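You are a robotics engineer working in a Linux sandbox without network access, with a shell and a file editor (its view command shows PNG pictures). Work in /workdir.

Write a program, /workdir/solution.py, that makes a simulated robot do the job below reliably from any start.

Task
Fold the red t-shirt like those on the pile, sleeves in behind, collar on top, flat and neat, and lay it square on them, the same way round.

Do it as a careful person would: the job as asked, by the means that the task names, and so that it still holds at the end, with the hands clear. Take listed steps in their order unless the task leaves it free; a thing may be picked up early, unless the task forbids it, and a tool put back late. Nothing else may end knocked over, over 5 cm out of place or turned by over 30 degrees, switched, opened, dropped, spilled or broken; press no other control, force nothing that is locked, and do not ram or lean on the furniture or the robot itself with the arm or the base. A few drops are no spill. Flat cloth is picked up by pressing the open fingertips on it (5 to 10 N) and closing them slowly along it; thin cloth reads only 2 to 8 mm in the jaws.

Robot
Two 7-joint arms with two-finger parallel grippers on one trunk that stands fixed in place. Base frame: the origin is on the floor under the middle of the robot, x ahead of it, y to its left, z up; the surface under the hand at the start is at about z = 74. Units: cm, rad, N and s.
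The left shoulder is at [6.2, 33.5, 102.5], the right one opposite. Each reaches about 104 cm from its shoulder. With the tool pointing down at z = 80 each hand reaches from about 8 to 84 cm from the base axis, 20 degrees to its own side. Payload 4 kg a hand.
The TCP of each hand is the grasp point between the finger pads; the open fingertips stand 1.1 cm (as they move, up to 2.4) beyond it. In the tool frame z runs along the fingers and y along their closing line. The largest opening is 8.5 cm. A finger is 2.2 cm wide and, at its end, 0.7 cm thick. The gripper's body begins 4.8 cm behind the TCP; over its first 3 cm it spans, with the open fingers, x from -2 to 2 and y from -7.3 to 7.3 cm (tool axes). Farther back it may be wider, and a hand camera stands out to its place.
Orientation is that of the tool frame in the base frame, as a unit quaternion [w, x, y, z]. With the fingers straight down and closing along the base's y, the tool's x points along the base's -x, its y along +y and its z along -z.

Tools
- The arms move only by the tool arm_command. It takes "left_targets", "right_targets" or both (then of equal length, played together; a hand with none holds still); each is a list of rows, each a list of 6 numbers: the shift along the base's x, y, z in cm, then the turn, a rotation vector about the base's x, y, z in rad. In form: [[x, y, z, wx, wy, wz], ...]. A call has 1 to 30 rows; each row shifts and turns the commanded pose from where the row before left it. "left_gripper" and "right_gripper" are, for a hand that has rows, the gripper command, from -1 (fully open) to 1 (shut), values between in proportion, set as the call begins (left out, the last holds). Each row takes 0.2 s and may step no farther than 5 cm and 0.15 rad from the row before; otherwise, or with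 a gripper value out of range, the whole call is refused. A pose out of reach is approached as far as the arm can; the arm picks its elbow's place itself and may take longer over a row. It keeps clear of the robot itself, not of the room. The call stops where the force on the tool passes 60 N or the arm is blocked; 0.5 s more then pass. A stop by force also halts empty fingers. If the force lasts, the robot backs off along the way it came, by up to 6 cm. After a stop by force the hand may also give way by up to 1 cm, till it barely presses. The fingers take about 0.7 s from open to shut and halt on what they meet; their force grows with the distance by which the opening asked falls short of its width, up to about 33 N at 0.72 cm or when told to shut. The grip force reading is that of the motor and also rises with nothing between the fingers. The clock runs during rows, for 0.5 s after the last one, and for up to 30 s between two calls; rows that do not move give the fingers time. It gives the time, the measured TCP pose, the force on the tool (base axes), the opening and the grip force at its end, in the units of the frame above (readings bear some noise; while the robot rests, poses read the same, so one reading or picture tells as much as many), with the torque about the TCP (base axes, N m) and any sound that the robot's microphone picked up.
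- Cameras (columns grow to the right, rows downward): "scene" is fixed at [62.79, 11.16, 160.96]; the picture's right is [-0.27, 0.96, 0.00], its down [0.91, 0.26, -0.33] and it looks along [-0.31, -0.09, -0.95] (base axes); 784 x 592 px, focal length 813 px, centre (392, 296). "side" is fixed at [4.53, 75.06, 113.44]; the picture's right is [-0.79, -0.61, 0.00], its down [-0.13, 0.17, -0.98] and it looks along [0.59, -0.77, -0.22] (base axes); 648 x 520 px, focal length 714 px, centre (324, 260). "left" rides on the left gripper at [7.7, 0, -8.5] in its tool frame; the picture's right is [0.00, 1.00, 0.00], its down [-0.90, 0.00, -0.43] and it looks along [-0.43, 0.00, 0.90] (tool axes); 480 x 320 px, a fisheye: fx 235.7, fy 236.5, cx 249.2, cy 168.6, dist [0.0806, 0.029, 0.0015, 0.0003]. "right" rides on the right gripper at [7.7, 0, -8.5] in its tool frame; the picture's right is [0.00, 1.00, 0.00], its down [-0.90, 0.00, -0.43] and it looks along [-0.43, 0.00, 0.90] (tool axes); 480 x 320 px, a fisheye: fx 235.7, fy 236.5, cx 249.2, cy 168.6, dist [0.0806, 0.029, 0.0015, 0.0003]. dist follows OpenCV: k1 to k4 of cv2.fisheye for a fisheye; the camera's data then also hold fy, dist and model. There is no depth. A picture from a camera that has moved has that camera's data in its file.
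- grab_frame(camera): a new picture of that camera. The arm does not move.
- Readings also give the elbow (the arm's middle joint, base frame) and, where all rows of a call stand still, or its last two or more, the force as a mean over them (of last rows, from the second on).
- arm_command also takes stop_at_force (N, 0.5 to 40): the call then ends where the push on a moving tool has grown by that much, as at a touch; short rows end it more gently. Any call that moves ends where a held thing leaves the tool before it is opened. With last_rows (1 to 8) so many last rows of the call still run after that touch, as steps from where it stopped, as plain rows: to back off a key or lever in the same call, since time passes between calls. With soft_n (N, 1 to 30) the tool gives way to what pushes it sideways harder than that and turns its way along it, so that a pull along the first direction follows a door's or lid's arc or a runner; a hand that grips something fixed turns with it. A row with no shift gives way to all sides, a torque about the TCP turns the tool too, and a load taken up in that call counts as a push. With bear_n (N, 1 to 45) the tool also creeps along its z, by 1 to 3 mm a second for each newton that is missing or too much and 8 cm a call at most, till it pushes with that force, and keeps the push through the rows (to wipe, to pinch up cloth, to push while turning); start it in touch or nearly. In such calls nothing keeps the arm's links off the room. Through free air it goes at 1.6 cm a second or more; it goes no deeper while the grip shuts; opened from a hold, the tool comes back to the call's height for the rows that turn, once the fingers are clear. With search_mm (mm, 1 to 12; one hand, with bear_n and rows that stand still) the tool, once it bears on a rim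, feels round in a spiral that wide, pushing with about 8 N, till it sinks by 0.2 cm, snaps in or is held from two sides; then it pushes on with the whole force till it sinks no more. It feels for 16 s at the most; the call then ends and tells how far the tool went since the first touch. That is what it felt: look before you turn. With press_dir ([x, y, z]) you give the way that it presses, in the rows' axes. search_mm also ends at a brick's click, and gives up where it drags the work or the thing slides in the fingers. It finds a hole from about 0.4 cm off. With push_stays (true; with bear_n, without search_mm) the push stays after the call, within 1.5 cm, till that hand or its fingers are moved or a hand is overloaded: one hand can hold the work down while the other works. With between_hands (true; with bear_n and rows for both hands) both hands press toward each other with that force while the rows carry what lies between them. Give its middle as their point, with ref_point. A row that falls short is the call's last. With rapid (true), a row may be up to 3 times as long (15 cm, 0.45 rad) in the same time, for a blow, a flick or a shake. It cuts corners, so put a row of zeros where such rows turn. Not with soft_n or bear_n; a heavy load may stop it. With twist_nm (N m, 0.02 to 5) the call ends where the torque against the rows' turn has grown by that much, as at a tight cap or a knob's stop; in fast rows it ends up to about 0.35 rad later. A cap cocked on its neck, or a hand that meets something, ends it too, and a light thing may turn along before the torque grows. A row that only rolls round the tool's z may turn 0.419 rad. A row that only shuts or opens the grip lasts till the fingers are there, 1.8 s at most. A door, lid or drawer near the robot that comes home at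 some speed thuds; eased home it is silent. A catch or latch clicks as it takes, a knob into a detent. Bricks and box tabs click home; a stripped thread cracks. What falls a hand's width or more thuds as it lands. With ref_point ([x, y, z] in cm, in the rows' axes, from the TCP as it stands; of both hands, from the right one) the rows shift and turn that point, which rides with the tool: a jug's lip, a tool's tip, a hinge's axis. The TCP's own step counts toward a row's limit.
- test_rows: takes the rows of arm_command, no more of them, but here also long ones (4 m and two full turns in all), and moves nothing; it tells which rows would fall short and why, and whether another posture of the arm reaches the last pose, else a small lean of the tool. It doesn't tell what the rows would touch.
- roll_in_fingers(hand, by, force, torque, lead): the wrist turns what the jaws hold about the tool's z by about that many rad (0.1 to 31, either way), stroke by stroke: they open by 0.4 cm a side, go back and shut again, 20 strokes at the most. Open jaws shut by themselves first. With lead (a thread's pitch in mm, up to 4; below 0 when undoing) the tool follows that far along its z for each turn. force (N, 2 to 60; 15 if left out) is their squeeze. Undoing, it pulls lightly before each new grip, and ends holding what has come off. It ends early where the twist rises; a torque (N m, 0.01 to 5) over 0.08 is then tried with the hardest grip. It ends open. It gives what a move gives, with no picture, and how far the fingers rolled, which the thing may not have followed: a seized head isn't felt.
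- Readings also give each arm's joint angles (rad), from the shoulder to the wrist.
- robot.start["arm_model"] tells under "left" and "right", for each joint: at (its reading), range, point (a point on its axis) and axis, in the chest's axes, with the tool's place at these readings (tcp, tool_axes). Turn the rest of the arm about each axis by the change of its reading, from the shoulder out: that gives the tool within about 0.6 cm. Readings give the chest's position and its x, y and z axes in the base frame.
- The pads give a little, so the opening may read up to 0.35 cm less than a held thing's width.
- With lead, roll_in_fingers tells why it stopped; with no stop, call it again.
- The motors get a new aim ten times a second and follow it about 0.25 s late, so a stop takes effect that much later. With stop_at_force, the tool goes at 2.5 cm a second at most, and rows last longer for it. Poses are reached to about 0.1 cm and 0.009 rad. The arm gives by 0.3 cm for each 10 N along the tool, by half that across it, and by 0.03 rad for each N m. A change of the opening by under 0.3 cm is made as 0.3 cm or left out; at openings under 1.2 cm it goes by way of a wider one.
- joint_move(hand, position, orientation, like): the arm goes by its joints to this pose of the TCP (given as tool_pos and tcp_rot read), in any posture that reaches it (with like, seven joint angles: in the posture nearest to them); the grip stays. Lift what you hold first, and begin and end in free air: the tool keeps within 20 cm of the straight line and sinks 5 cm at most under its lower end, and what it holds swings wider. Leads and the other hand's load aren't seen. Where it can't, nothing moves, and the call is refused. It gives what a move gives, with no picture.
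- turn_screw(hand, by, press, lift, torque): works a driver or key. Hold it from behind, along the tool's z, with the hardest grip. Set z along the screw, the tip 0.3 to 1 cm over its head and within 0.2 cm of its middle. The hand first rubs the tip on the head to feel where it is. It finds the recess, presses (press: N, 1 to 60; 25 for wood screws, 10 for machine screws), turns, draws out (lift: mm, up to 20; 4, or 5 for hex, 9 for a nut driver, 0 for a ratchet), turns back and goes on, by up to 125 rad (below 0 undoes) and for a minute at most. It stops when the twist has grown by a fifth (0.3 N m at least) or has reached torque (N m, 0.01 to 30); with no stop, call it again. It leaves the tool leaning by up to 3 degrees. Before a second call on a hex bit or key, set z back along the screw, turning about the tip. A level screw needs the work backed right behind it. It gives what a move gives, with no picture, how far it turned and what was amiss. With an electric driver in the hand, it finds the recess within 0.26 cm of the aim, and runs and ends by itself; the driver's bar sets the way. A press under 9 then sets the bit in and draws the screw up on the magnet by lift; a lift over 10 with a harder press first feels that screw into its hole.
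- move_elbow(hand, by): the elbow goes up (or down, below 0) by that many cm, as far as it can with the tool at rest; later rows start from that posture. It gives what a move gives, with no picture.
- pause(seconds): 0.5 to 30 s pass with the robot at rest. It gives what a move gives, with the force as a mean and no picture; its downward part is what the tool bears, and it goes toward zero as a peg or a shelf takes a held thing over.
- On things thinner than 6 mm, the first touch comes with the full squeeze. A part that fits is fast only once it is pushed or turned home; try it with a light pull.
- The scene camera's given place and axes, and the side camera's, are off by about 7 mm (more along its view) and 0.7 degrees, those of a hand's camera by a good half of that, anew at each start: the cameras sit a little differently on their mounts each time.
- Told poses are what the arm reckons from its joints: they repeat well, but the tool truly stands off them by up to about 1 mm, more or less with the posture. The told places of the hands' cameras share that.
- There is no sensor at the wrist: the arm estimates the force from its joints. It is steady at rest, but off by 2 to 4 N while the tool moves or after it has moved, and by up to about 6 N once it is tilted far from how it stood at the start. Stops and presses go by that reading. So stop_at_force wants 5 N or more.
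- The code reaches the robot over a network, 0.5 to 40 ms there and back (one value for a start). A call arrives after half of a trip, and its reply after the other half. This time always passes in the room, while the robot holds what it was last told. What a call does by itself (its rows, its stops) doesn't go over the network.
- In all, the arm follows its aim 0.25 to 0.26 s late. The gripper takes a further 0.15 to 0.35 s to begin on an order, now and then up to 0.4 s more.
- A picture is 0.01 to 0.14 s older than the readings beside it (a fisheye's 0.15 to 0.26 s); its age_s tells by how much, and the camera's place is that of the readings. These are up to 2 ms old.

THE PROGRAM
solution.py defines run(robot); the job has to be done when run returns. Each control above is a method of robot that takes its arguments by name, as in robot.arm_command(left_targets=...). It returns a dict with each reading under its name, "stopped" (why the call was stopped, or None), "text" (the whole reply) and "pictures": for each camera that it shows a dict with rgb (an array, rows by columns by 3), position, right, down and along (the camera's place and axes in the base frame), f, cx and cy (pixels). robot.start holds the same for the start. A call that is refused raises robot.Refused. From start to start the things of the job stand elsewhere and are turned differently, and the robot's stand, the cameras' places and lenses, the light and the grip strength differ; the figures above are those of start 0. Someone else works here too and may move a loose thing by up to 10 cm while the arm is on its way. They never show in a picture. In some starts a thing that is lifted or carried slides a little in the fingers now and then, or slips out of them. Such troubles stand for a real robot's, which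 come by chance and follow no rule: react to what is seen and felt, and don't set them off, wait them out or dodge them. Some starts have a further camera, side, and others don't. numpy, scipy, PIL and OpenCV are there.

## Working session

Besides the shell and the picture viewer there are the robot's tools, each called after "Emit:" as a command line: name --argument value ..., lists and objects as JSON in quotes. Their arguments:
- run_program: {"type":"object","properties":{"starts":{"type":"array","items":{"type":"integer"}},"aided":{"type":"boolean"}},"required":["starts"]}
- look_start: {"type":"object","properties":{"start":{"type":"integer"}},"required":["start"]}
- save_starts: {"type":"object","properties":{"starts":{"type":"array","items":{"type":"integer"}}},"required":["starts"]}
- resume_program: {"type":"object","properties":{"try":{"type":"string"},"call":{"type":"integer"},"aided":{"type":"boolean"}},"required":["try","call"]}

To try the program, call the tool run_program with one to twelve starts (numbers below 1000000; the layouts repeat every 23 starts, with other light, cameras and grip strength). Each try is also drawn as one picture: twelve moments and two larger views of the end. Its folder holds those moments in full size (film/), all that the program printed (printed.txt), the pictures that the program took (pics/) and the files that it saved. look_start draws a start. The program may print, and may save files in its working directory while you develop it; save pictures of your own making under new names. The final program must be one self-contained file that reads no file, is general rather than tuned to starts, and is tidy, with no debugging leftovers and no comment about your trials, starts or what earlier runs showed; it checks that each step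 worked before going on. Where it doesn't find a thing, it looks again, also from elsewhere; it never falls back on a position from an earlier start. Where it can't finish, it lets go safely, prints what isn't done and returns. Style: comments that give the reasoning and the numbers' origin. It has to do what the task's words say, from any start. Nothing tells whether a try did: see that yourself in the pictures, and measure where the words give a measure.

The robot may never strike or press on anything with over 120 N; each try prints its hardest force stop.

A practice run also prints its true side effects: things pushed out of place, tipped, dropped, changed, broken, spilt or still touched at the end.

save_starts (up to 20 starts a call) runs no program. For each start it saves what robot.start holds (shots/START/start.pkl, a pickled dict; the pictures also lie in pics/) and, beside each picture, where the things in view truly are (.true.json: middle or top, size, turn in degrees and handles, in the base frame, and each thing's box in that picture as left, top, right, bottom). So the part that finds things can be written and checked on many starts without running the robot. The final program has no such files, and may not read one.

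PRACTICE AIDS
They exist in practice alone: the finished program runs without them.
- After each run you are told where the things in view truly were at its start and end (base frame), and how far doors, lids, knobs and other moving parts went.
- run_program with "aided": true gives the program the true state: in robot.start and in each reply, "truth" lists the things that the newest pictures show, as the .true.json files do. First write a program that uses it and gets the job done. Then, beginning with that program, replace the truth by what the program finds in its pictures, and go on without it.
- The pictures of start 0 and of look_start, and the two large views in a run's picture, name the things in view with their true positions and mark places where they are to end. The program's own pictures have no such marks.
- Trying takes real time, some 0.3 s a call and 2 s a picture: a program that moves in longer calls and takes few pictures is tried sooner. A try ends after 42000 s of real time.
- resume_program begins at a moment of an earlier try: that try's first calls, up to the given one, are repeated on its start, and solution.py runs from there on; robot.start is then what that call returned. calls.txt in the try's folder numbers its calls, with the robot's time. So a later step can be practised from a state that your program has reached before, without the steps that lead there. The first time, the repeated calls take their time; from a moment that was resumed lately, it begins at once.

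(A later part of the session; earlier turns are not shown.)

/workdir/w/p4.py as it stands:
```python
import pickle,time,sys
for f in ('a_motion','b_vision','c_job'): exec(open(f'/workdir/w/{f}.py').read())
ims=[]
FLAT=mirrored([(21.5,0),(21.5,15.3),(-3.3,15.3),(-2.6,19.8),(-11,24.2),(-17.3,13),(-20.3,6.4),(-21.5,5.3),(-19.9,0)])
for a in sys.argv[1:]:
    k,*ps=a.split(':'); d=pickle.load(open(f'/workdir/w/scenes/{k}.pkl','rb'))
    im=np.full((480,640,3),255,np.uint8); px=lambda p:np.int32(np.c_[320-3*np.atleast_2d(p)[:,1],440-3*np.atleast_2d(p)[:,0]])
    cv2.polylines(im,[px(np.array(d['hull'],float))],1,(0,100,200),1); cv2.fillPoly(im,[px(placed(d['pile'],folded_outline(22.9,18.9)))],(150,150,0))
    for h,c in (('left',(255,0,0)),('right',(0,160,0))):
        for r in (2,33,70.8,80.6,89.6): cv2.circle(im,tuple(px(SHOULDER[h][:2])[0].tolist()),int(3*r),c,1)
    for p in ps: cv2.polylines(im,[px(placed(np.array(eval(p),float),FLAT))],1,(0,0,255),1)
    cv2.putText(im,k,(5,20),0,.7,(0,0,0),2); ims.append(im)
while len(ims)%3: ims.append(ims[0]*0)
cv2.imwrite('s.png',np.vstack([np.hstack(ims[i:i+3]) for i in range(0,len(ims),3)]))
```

View /workdir/w/s.png

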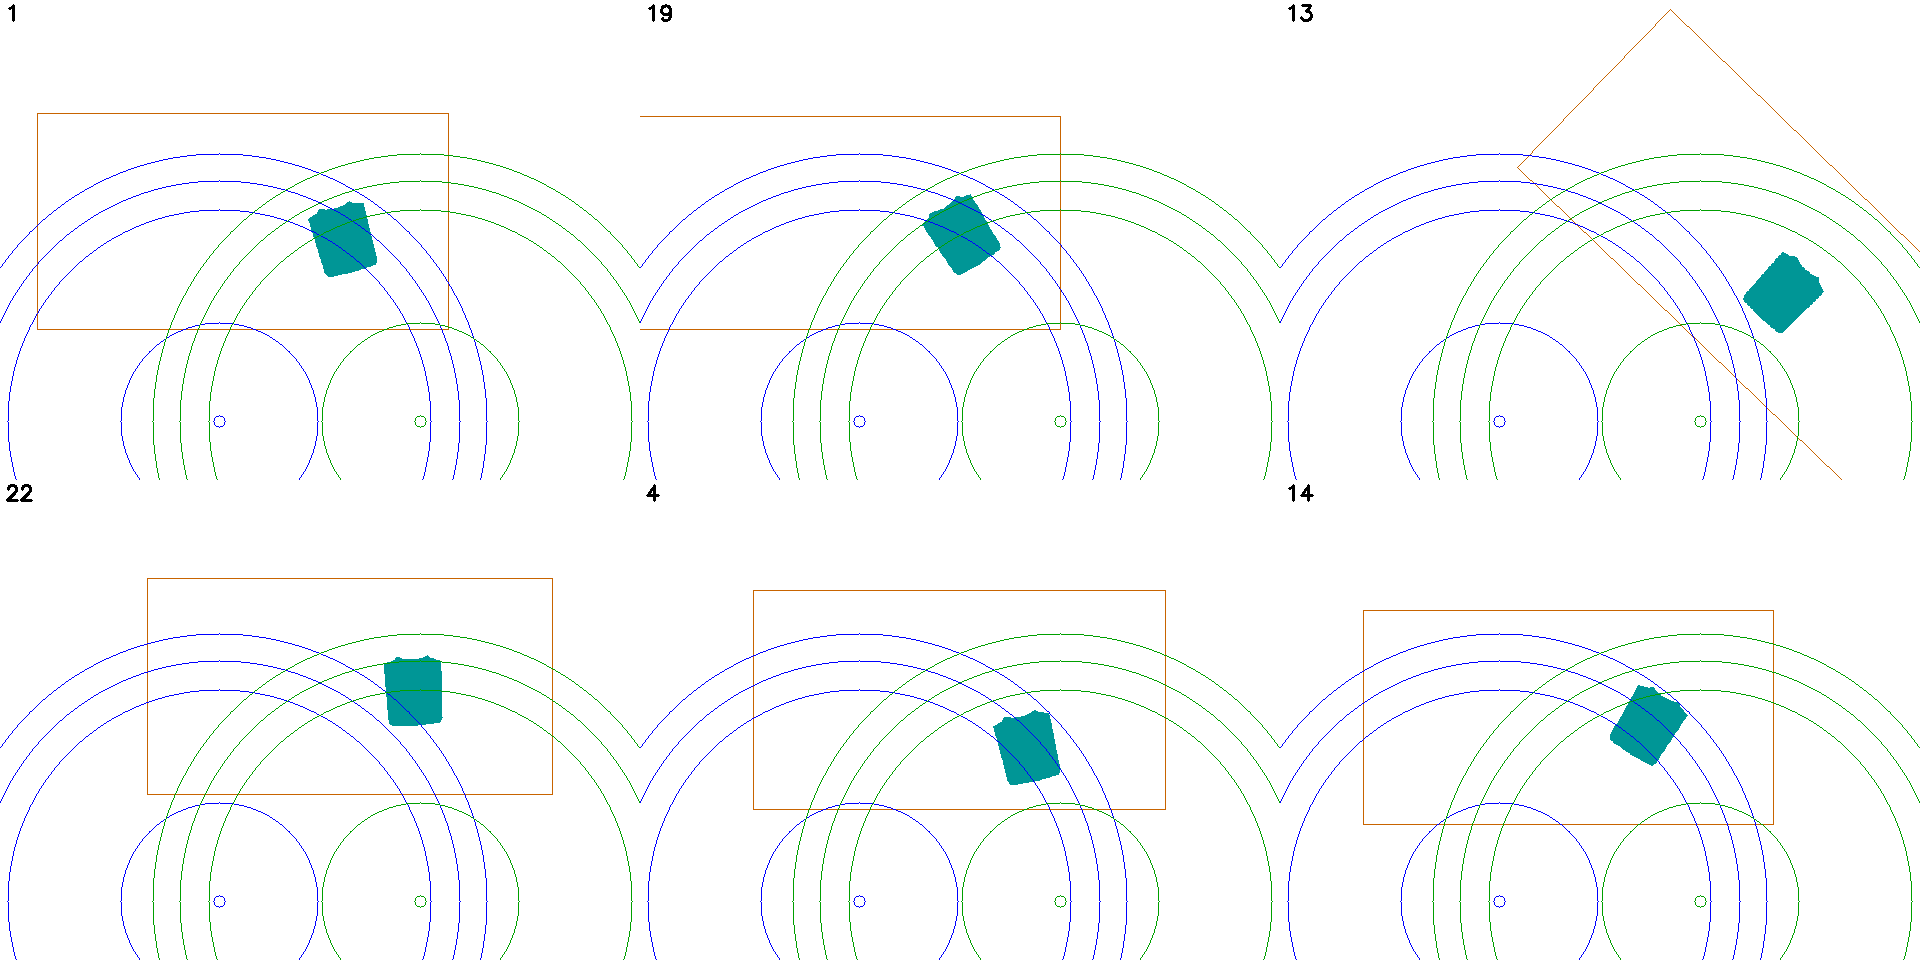

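```bash
cd /workdir/w; sed -i "s/'b_vision','c_job'/'b_vision','c_plan','c_job'/" p4.py; python3 p4.py 1:63,27,.6:56.2,38.1,.6 13:69,-30,-.3:75.2,-10,-.3 19:60,30,.7:52.2,40.4,.7
```

```text
(no output)
```

View /workdir/w/s.png

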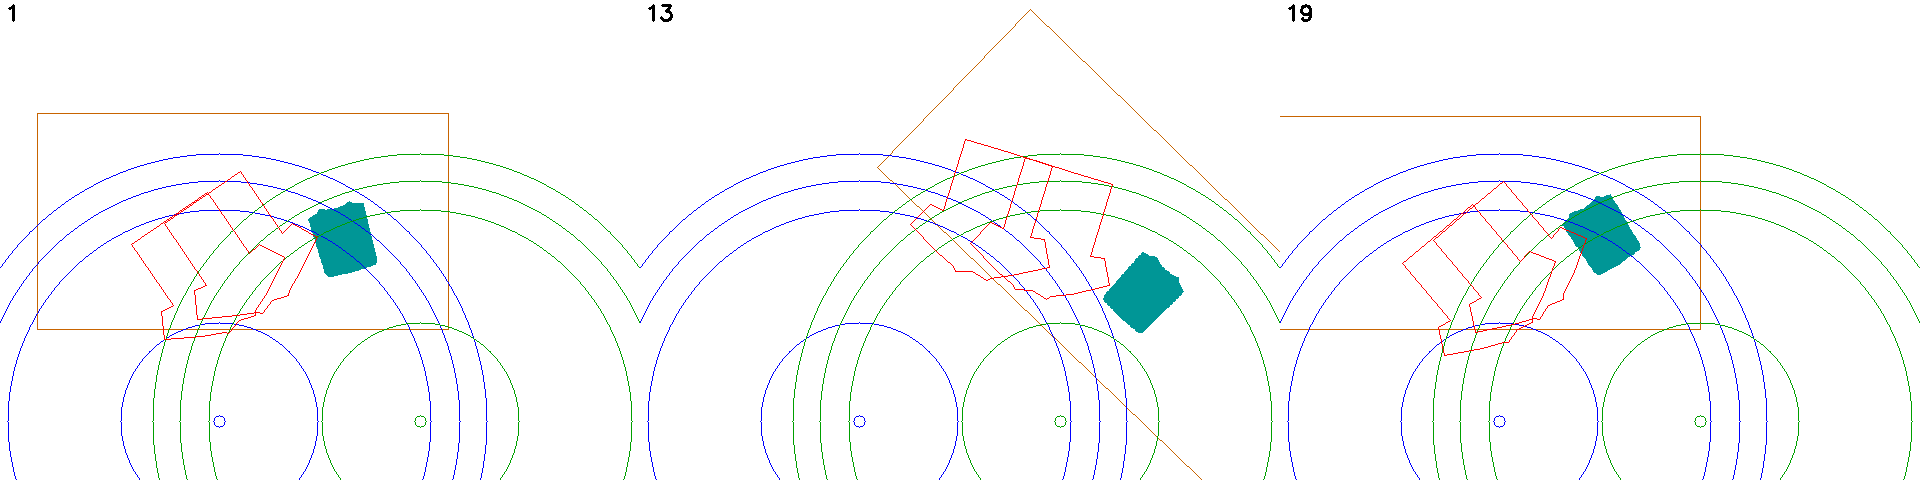

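```bash
cd /workdir; for n in 47 48 49 58 59 65; do echo == $n; grep '^{"red' runs/019_start$n/log.txt | python3 -c "
import sys,json
d=json.loads(sys.stdin.read()); print({k:v for k,v in d['red'].items() if k not in('name','box')}); t=d['teal']; print({k:v for k,v in t.items() if k in('centre','yaw','size')})"; done; for d in runs/019_start{47,48,49,58,59,65,68} runs/017*; do echo $d $(grep -B2 "^hem \[" $d/log.txt | grep -o "shirt area [0-9]*" | cut -d' ' -f3); done; grep -E "^(place|MISHAP)" runs/019_start62/log.txt; sed -n '/## lay_on_pile/,/## check_result/p' runs/019_start59/log.txt | grep -v TRUTH | cut -c1-250
```

```text
== 47
{'centre': [62.0, -4.9, 79.3], 'corners': [[48.2, -2.7, 74.9], [63.2, -18.3, 80.0], [75.7, -14.9, 79.1], [69.2, 7.6, 75.5]], 'top_z': 85.1, 'own_corners': [[69.3, -2.0, 80.8], [70.8, 3.8, 74.4], [67.7, -4.7, 80.5], [48.6, -4.2, 74.3]], 'lies_open': 0.32, 'neck': [68.6, -17.0, 78.8]}
{'centre': [66.9, -8.1, 77.1], 'size': [18.9, 22.9, 2.1], 'yaw': -75.0}
== 48
{'centre': [67.0, -49.3, 79.5], 'corners': [[53.8, -52.4, 78.8], [70.9, -62.3, 78.3], [80.5, -44.2, 78.3], [64.5, -37.1, 78.9]], 'top_z': 82.0, 'own_corners': [[75.7, -49.4, 79.3], [69.1, -58.6, 79.1], [72.8, -47.1, 81.3], [71.0, -49.7, 80.0]], 'lies_open': 0.3, 'neck': [75.9, -54.5, 78.3]}
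{'centre': [67.1, -50.0, 77.1], 'size': [18.9, 22.9, 2.1], 'yaw': -123.0}
== 49
{'centre': [46.7, -30.8, 79.5], 'corners': [[36.7, -22.4, 79.9], [37.7, -40.0, 78.6], [58.0, -38.9, 78.3], [57.6, -21.9, 78.3]], 'top_z': 81.9, 'own_corners': [[53.7, -26.9, 79.0], [53.6, -31.1, 78.8], [50.5, -24.0, 79.6], [49.7, -36.8, 79.1]], 'lies_open': 0.26, 'neck': [58.1, -30.3, 78.3]}
{'centre': [47.5, -30.7, 77.1], 'size': [18.9, 22.9, 2.1], 'yaw': -92.0}
== 58
{'centre': [56.1, -53.3, 79.4], 'corners': [[43.6, -58.3, 79.5], [62.6, -65.7, 79.8], [69.3, -49.7, 79.5], [50.8, -40.8, 80.5]], 'top_z': 81.7, 'own_corners': [[64.5, -53.8, 79.1], [62.3, -58.9, 78.9], [58.1, -51.2, 78.6], [55.9, -55.6, 79.1]], 'lies_open': 0.29, 'neck': [66.3, -57.7, 78.3]}
{'centre': [56.6, -53.2, 77.1], 'size': [18.9, 22.9, 2.1], 'yaw': -112.0}
== 59
{'centre': [48.5, -60.2, 79.8], 'corners': [[47.4, -48.3, 79.6], [35.8, -59.5, 79.2], [49.9, -70.1, 79.7], [61.6, -60.5, 78.8]], 'top_z': 83.0, 'own_corners': [[54.8, -64.1, 78.9], [50.1, -66.3, 78.3], [53.9, -56.7, 79.4], [50.2, -62.3, 80.8]], 'lies_open': 0.22, 'neck': [54.8, -65.5, 78.3]}
{'centre': [48.9, -61.2, 77.1], 'size': [18.9, 22.9, 2.1], 'yaw': -134.0}
== 65
{'centre': [66.5, -2.4, 80.2], 'corners': [[56.2, -2.1, 82.1], [66.7, -13.3, 79.3], [81.7, -3.8, 79.6], [68.0, 9.5, 79.4]], 'top_z': 84.9, 'own_corners': [[72.8, 5.8, 78.7], [64.7, 6.6, 78.3], [67.6, -10.4, 78.2], [67.3, -3.1, 78.3]], 'lies_open': 0.26, 'neck': [76.6, 2.7, 78.3]}
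{'centre': [68.7, -0.6, 77.1], 'size': [18.9, 22.9, 2.1], 'yaw': -58.0}
runs/019_start47 1039
runs/019_start48 1047
runs/019_start49 1029
runs/019_start58 1047
runs/019_start59 1034
runs/019_start65 1047
runs/019_start68 1049
runs/017_start23 1031
runs/017_start24 1039
runs/017_start25 1073
runs/017_start26 1027
runs/017_start27 1037
runs/017_start33 1046
runs/017_start34 1057
runs/017_start35 1041
runs/017_start36 1086
runs/017_start39 1038
runs/017_start42 1047
runs/017_start45 1065
MISHAP stopped in row 2 (left hand): the force on the tool changed by as much as was asked; the commanded pose now lies on the row's line, as far along as the tool got
MISHAP stopped in row 2 (right hand): the force on the tool changed by as much as was asked; the commanded pose now lies on the row's line, as far along as the tool got
place [54.0, -18.0, 0.0] cost 0.0 0.0 0.0
MISHAP out of reach
## lay_on_pile t 324.0 real 7312
pinch left [64.4, -11.5] 5.89 right [77.49, -16.99] 2.74
  t=329.9 dt=5.9 rows=13 real=13  L [63.68,-11.27,86.37] F[1.3,1.5,-2.1] w=3.97 g=0.0 J[0.8,1.0,0.3,0.9,-0.2,1.0,-1.7] E[30,8,126] R [77.41,-17.54,86.58] F[-2.3,-0.4,-1.0] w=4.03 g=0.2 J[-0.0,1.1,-0.1,0.7,-0.5,1.2,1.1] E[44,-34,121]
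  t=332.2 dt=2.3 rows=4 real=29  L [63.82,-11.31,76.86] F[0.9,1.3,4.7] w=4.0 g=0.4 J[0.8,1.1,0.3,1.0,-0.3,0.8,-1.7] E[32,6,122] R [77.66,-17.5,76.99] F[-2.2,-0.1,3.7] w=4.03 g=0.3 J[-0.0,1.3,-0.1,0.5,-0.5,1.3,1.1] E[47,-34,113]
  t=334.0 dt=1.8 rows=5 real=84  L [64.78,-11.95,77.26] F[4.3,-1.3,9.7] w=0.77 g=37.9 J[0.8,1.1,0.3,1.0,-0.3,0.8,-1.7] E[33,6,121] R [76.83,-16.93,77.05] F[-4.8,1.9,8.5] w=0.67 g=22.5 J[-0.0,1.3,-0.1,0.6,-0.5,1.2,1.1] E[46,-34,114]
   got (0.77, 37.9, 0.28) (0.67, 22.5, 0.5)
  t=336.4 dt=2.4 rows=7 real=116  L [62.06,-16.7,93.0] F[7.2,-1.3,-2.6] w=0.7 g=37.4 J[1.0,1.0,0.5,0.7,-0.1,1.2,-1.9] E[26,3,125] R [74.99,-22.47,92.99] F[-5.9,-0.2,-1.0] w=0.61 g=19.4 J[-0.2,1.1,-0.2,0.7,-0.6,1.4,1.2] E[42,-41,123]
  t=341.7 dt=5.3 rows=17 real=205  L [45.89,-48.75,92.76] F[-1.5,1.4,0.6] w=0.67 g=37.9 J[1.0,1.1,-0.3,0.7,-0.1,0.5,-0.2] E[28,2,120] R [37.08,-59.87,93.24] F[4.2,-0.7,0.1] w=0.51 g=37.6 J[-0.5,0.2,0.4,2.1,-0.5,0.6,0.3] E[14,-38,144]
  t=345.2 dt=3.5 rows=7 real=124  L [51.27,-53.86,81.44] F[-0.9,1.9,3.3] w=0.67 g=38.0 J[1.0,1.4,-0.1,0.6,-0.1,-0.1,-0.1] E[27,-3,108] R [42.72,-64.77,82.05] F[5.0,-1.2,4.3] w=0.51 g=37.6 J[-1.4,0.8,-0.8,2.2,-0.9,-0.4,0.9] E[9,-61,133]
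  t=348.5 dt=3.3 rows=1 real=122  L [51.08,-53.96,81.53] F[4.1,3.8,0.1] w=2.94 g=0.0 J[1.1,1.4,-0.1,0.6,-0.1,-0.1,-0.1] E[27,-3,108] R [42.76,-64.77,82.14] F[0.0,-1.6,0.9] w=3.01 g=0.2 J[-1.4,0.8,-0.8,2.2,-0.9,-0.3,0.9] E[9,-61,133]
  t=351.3 dt=2.8 rows=5 real=48  L [53.12,-52.13,92.0] F[2.5,3.9,1.1] w=2.94 g=0.1 J[1.0,1.2,-0.1,0.7,-0.1,-0.0,-0.1] E[28,0,116] R [41.26,-66.38,92.83] F[0.8,-1.6,0.0] w=3.01 g=0.1 J[-1.0,0.3,-0.1,2.1,-0.8,0.3,0.7] E[13,-44,143]
## check_result t 351.3 real 8171
```

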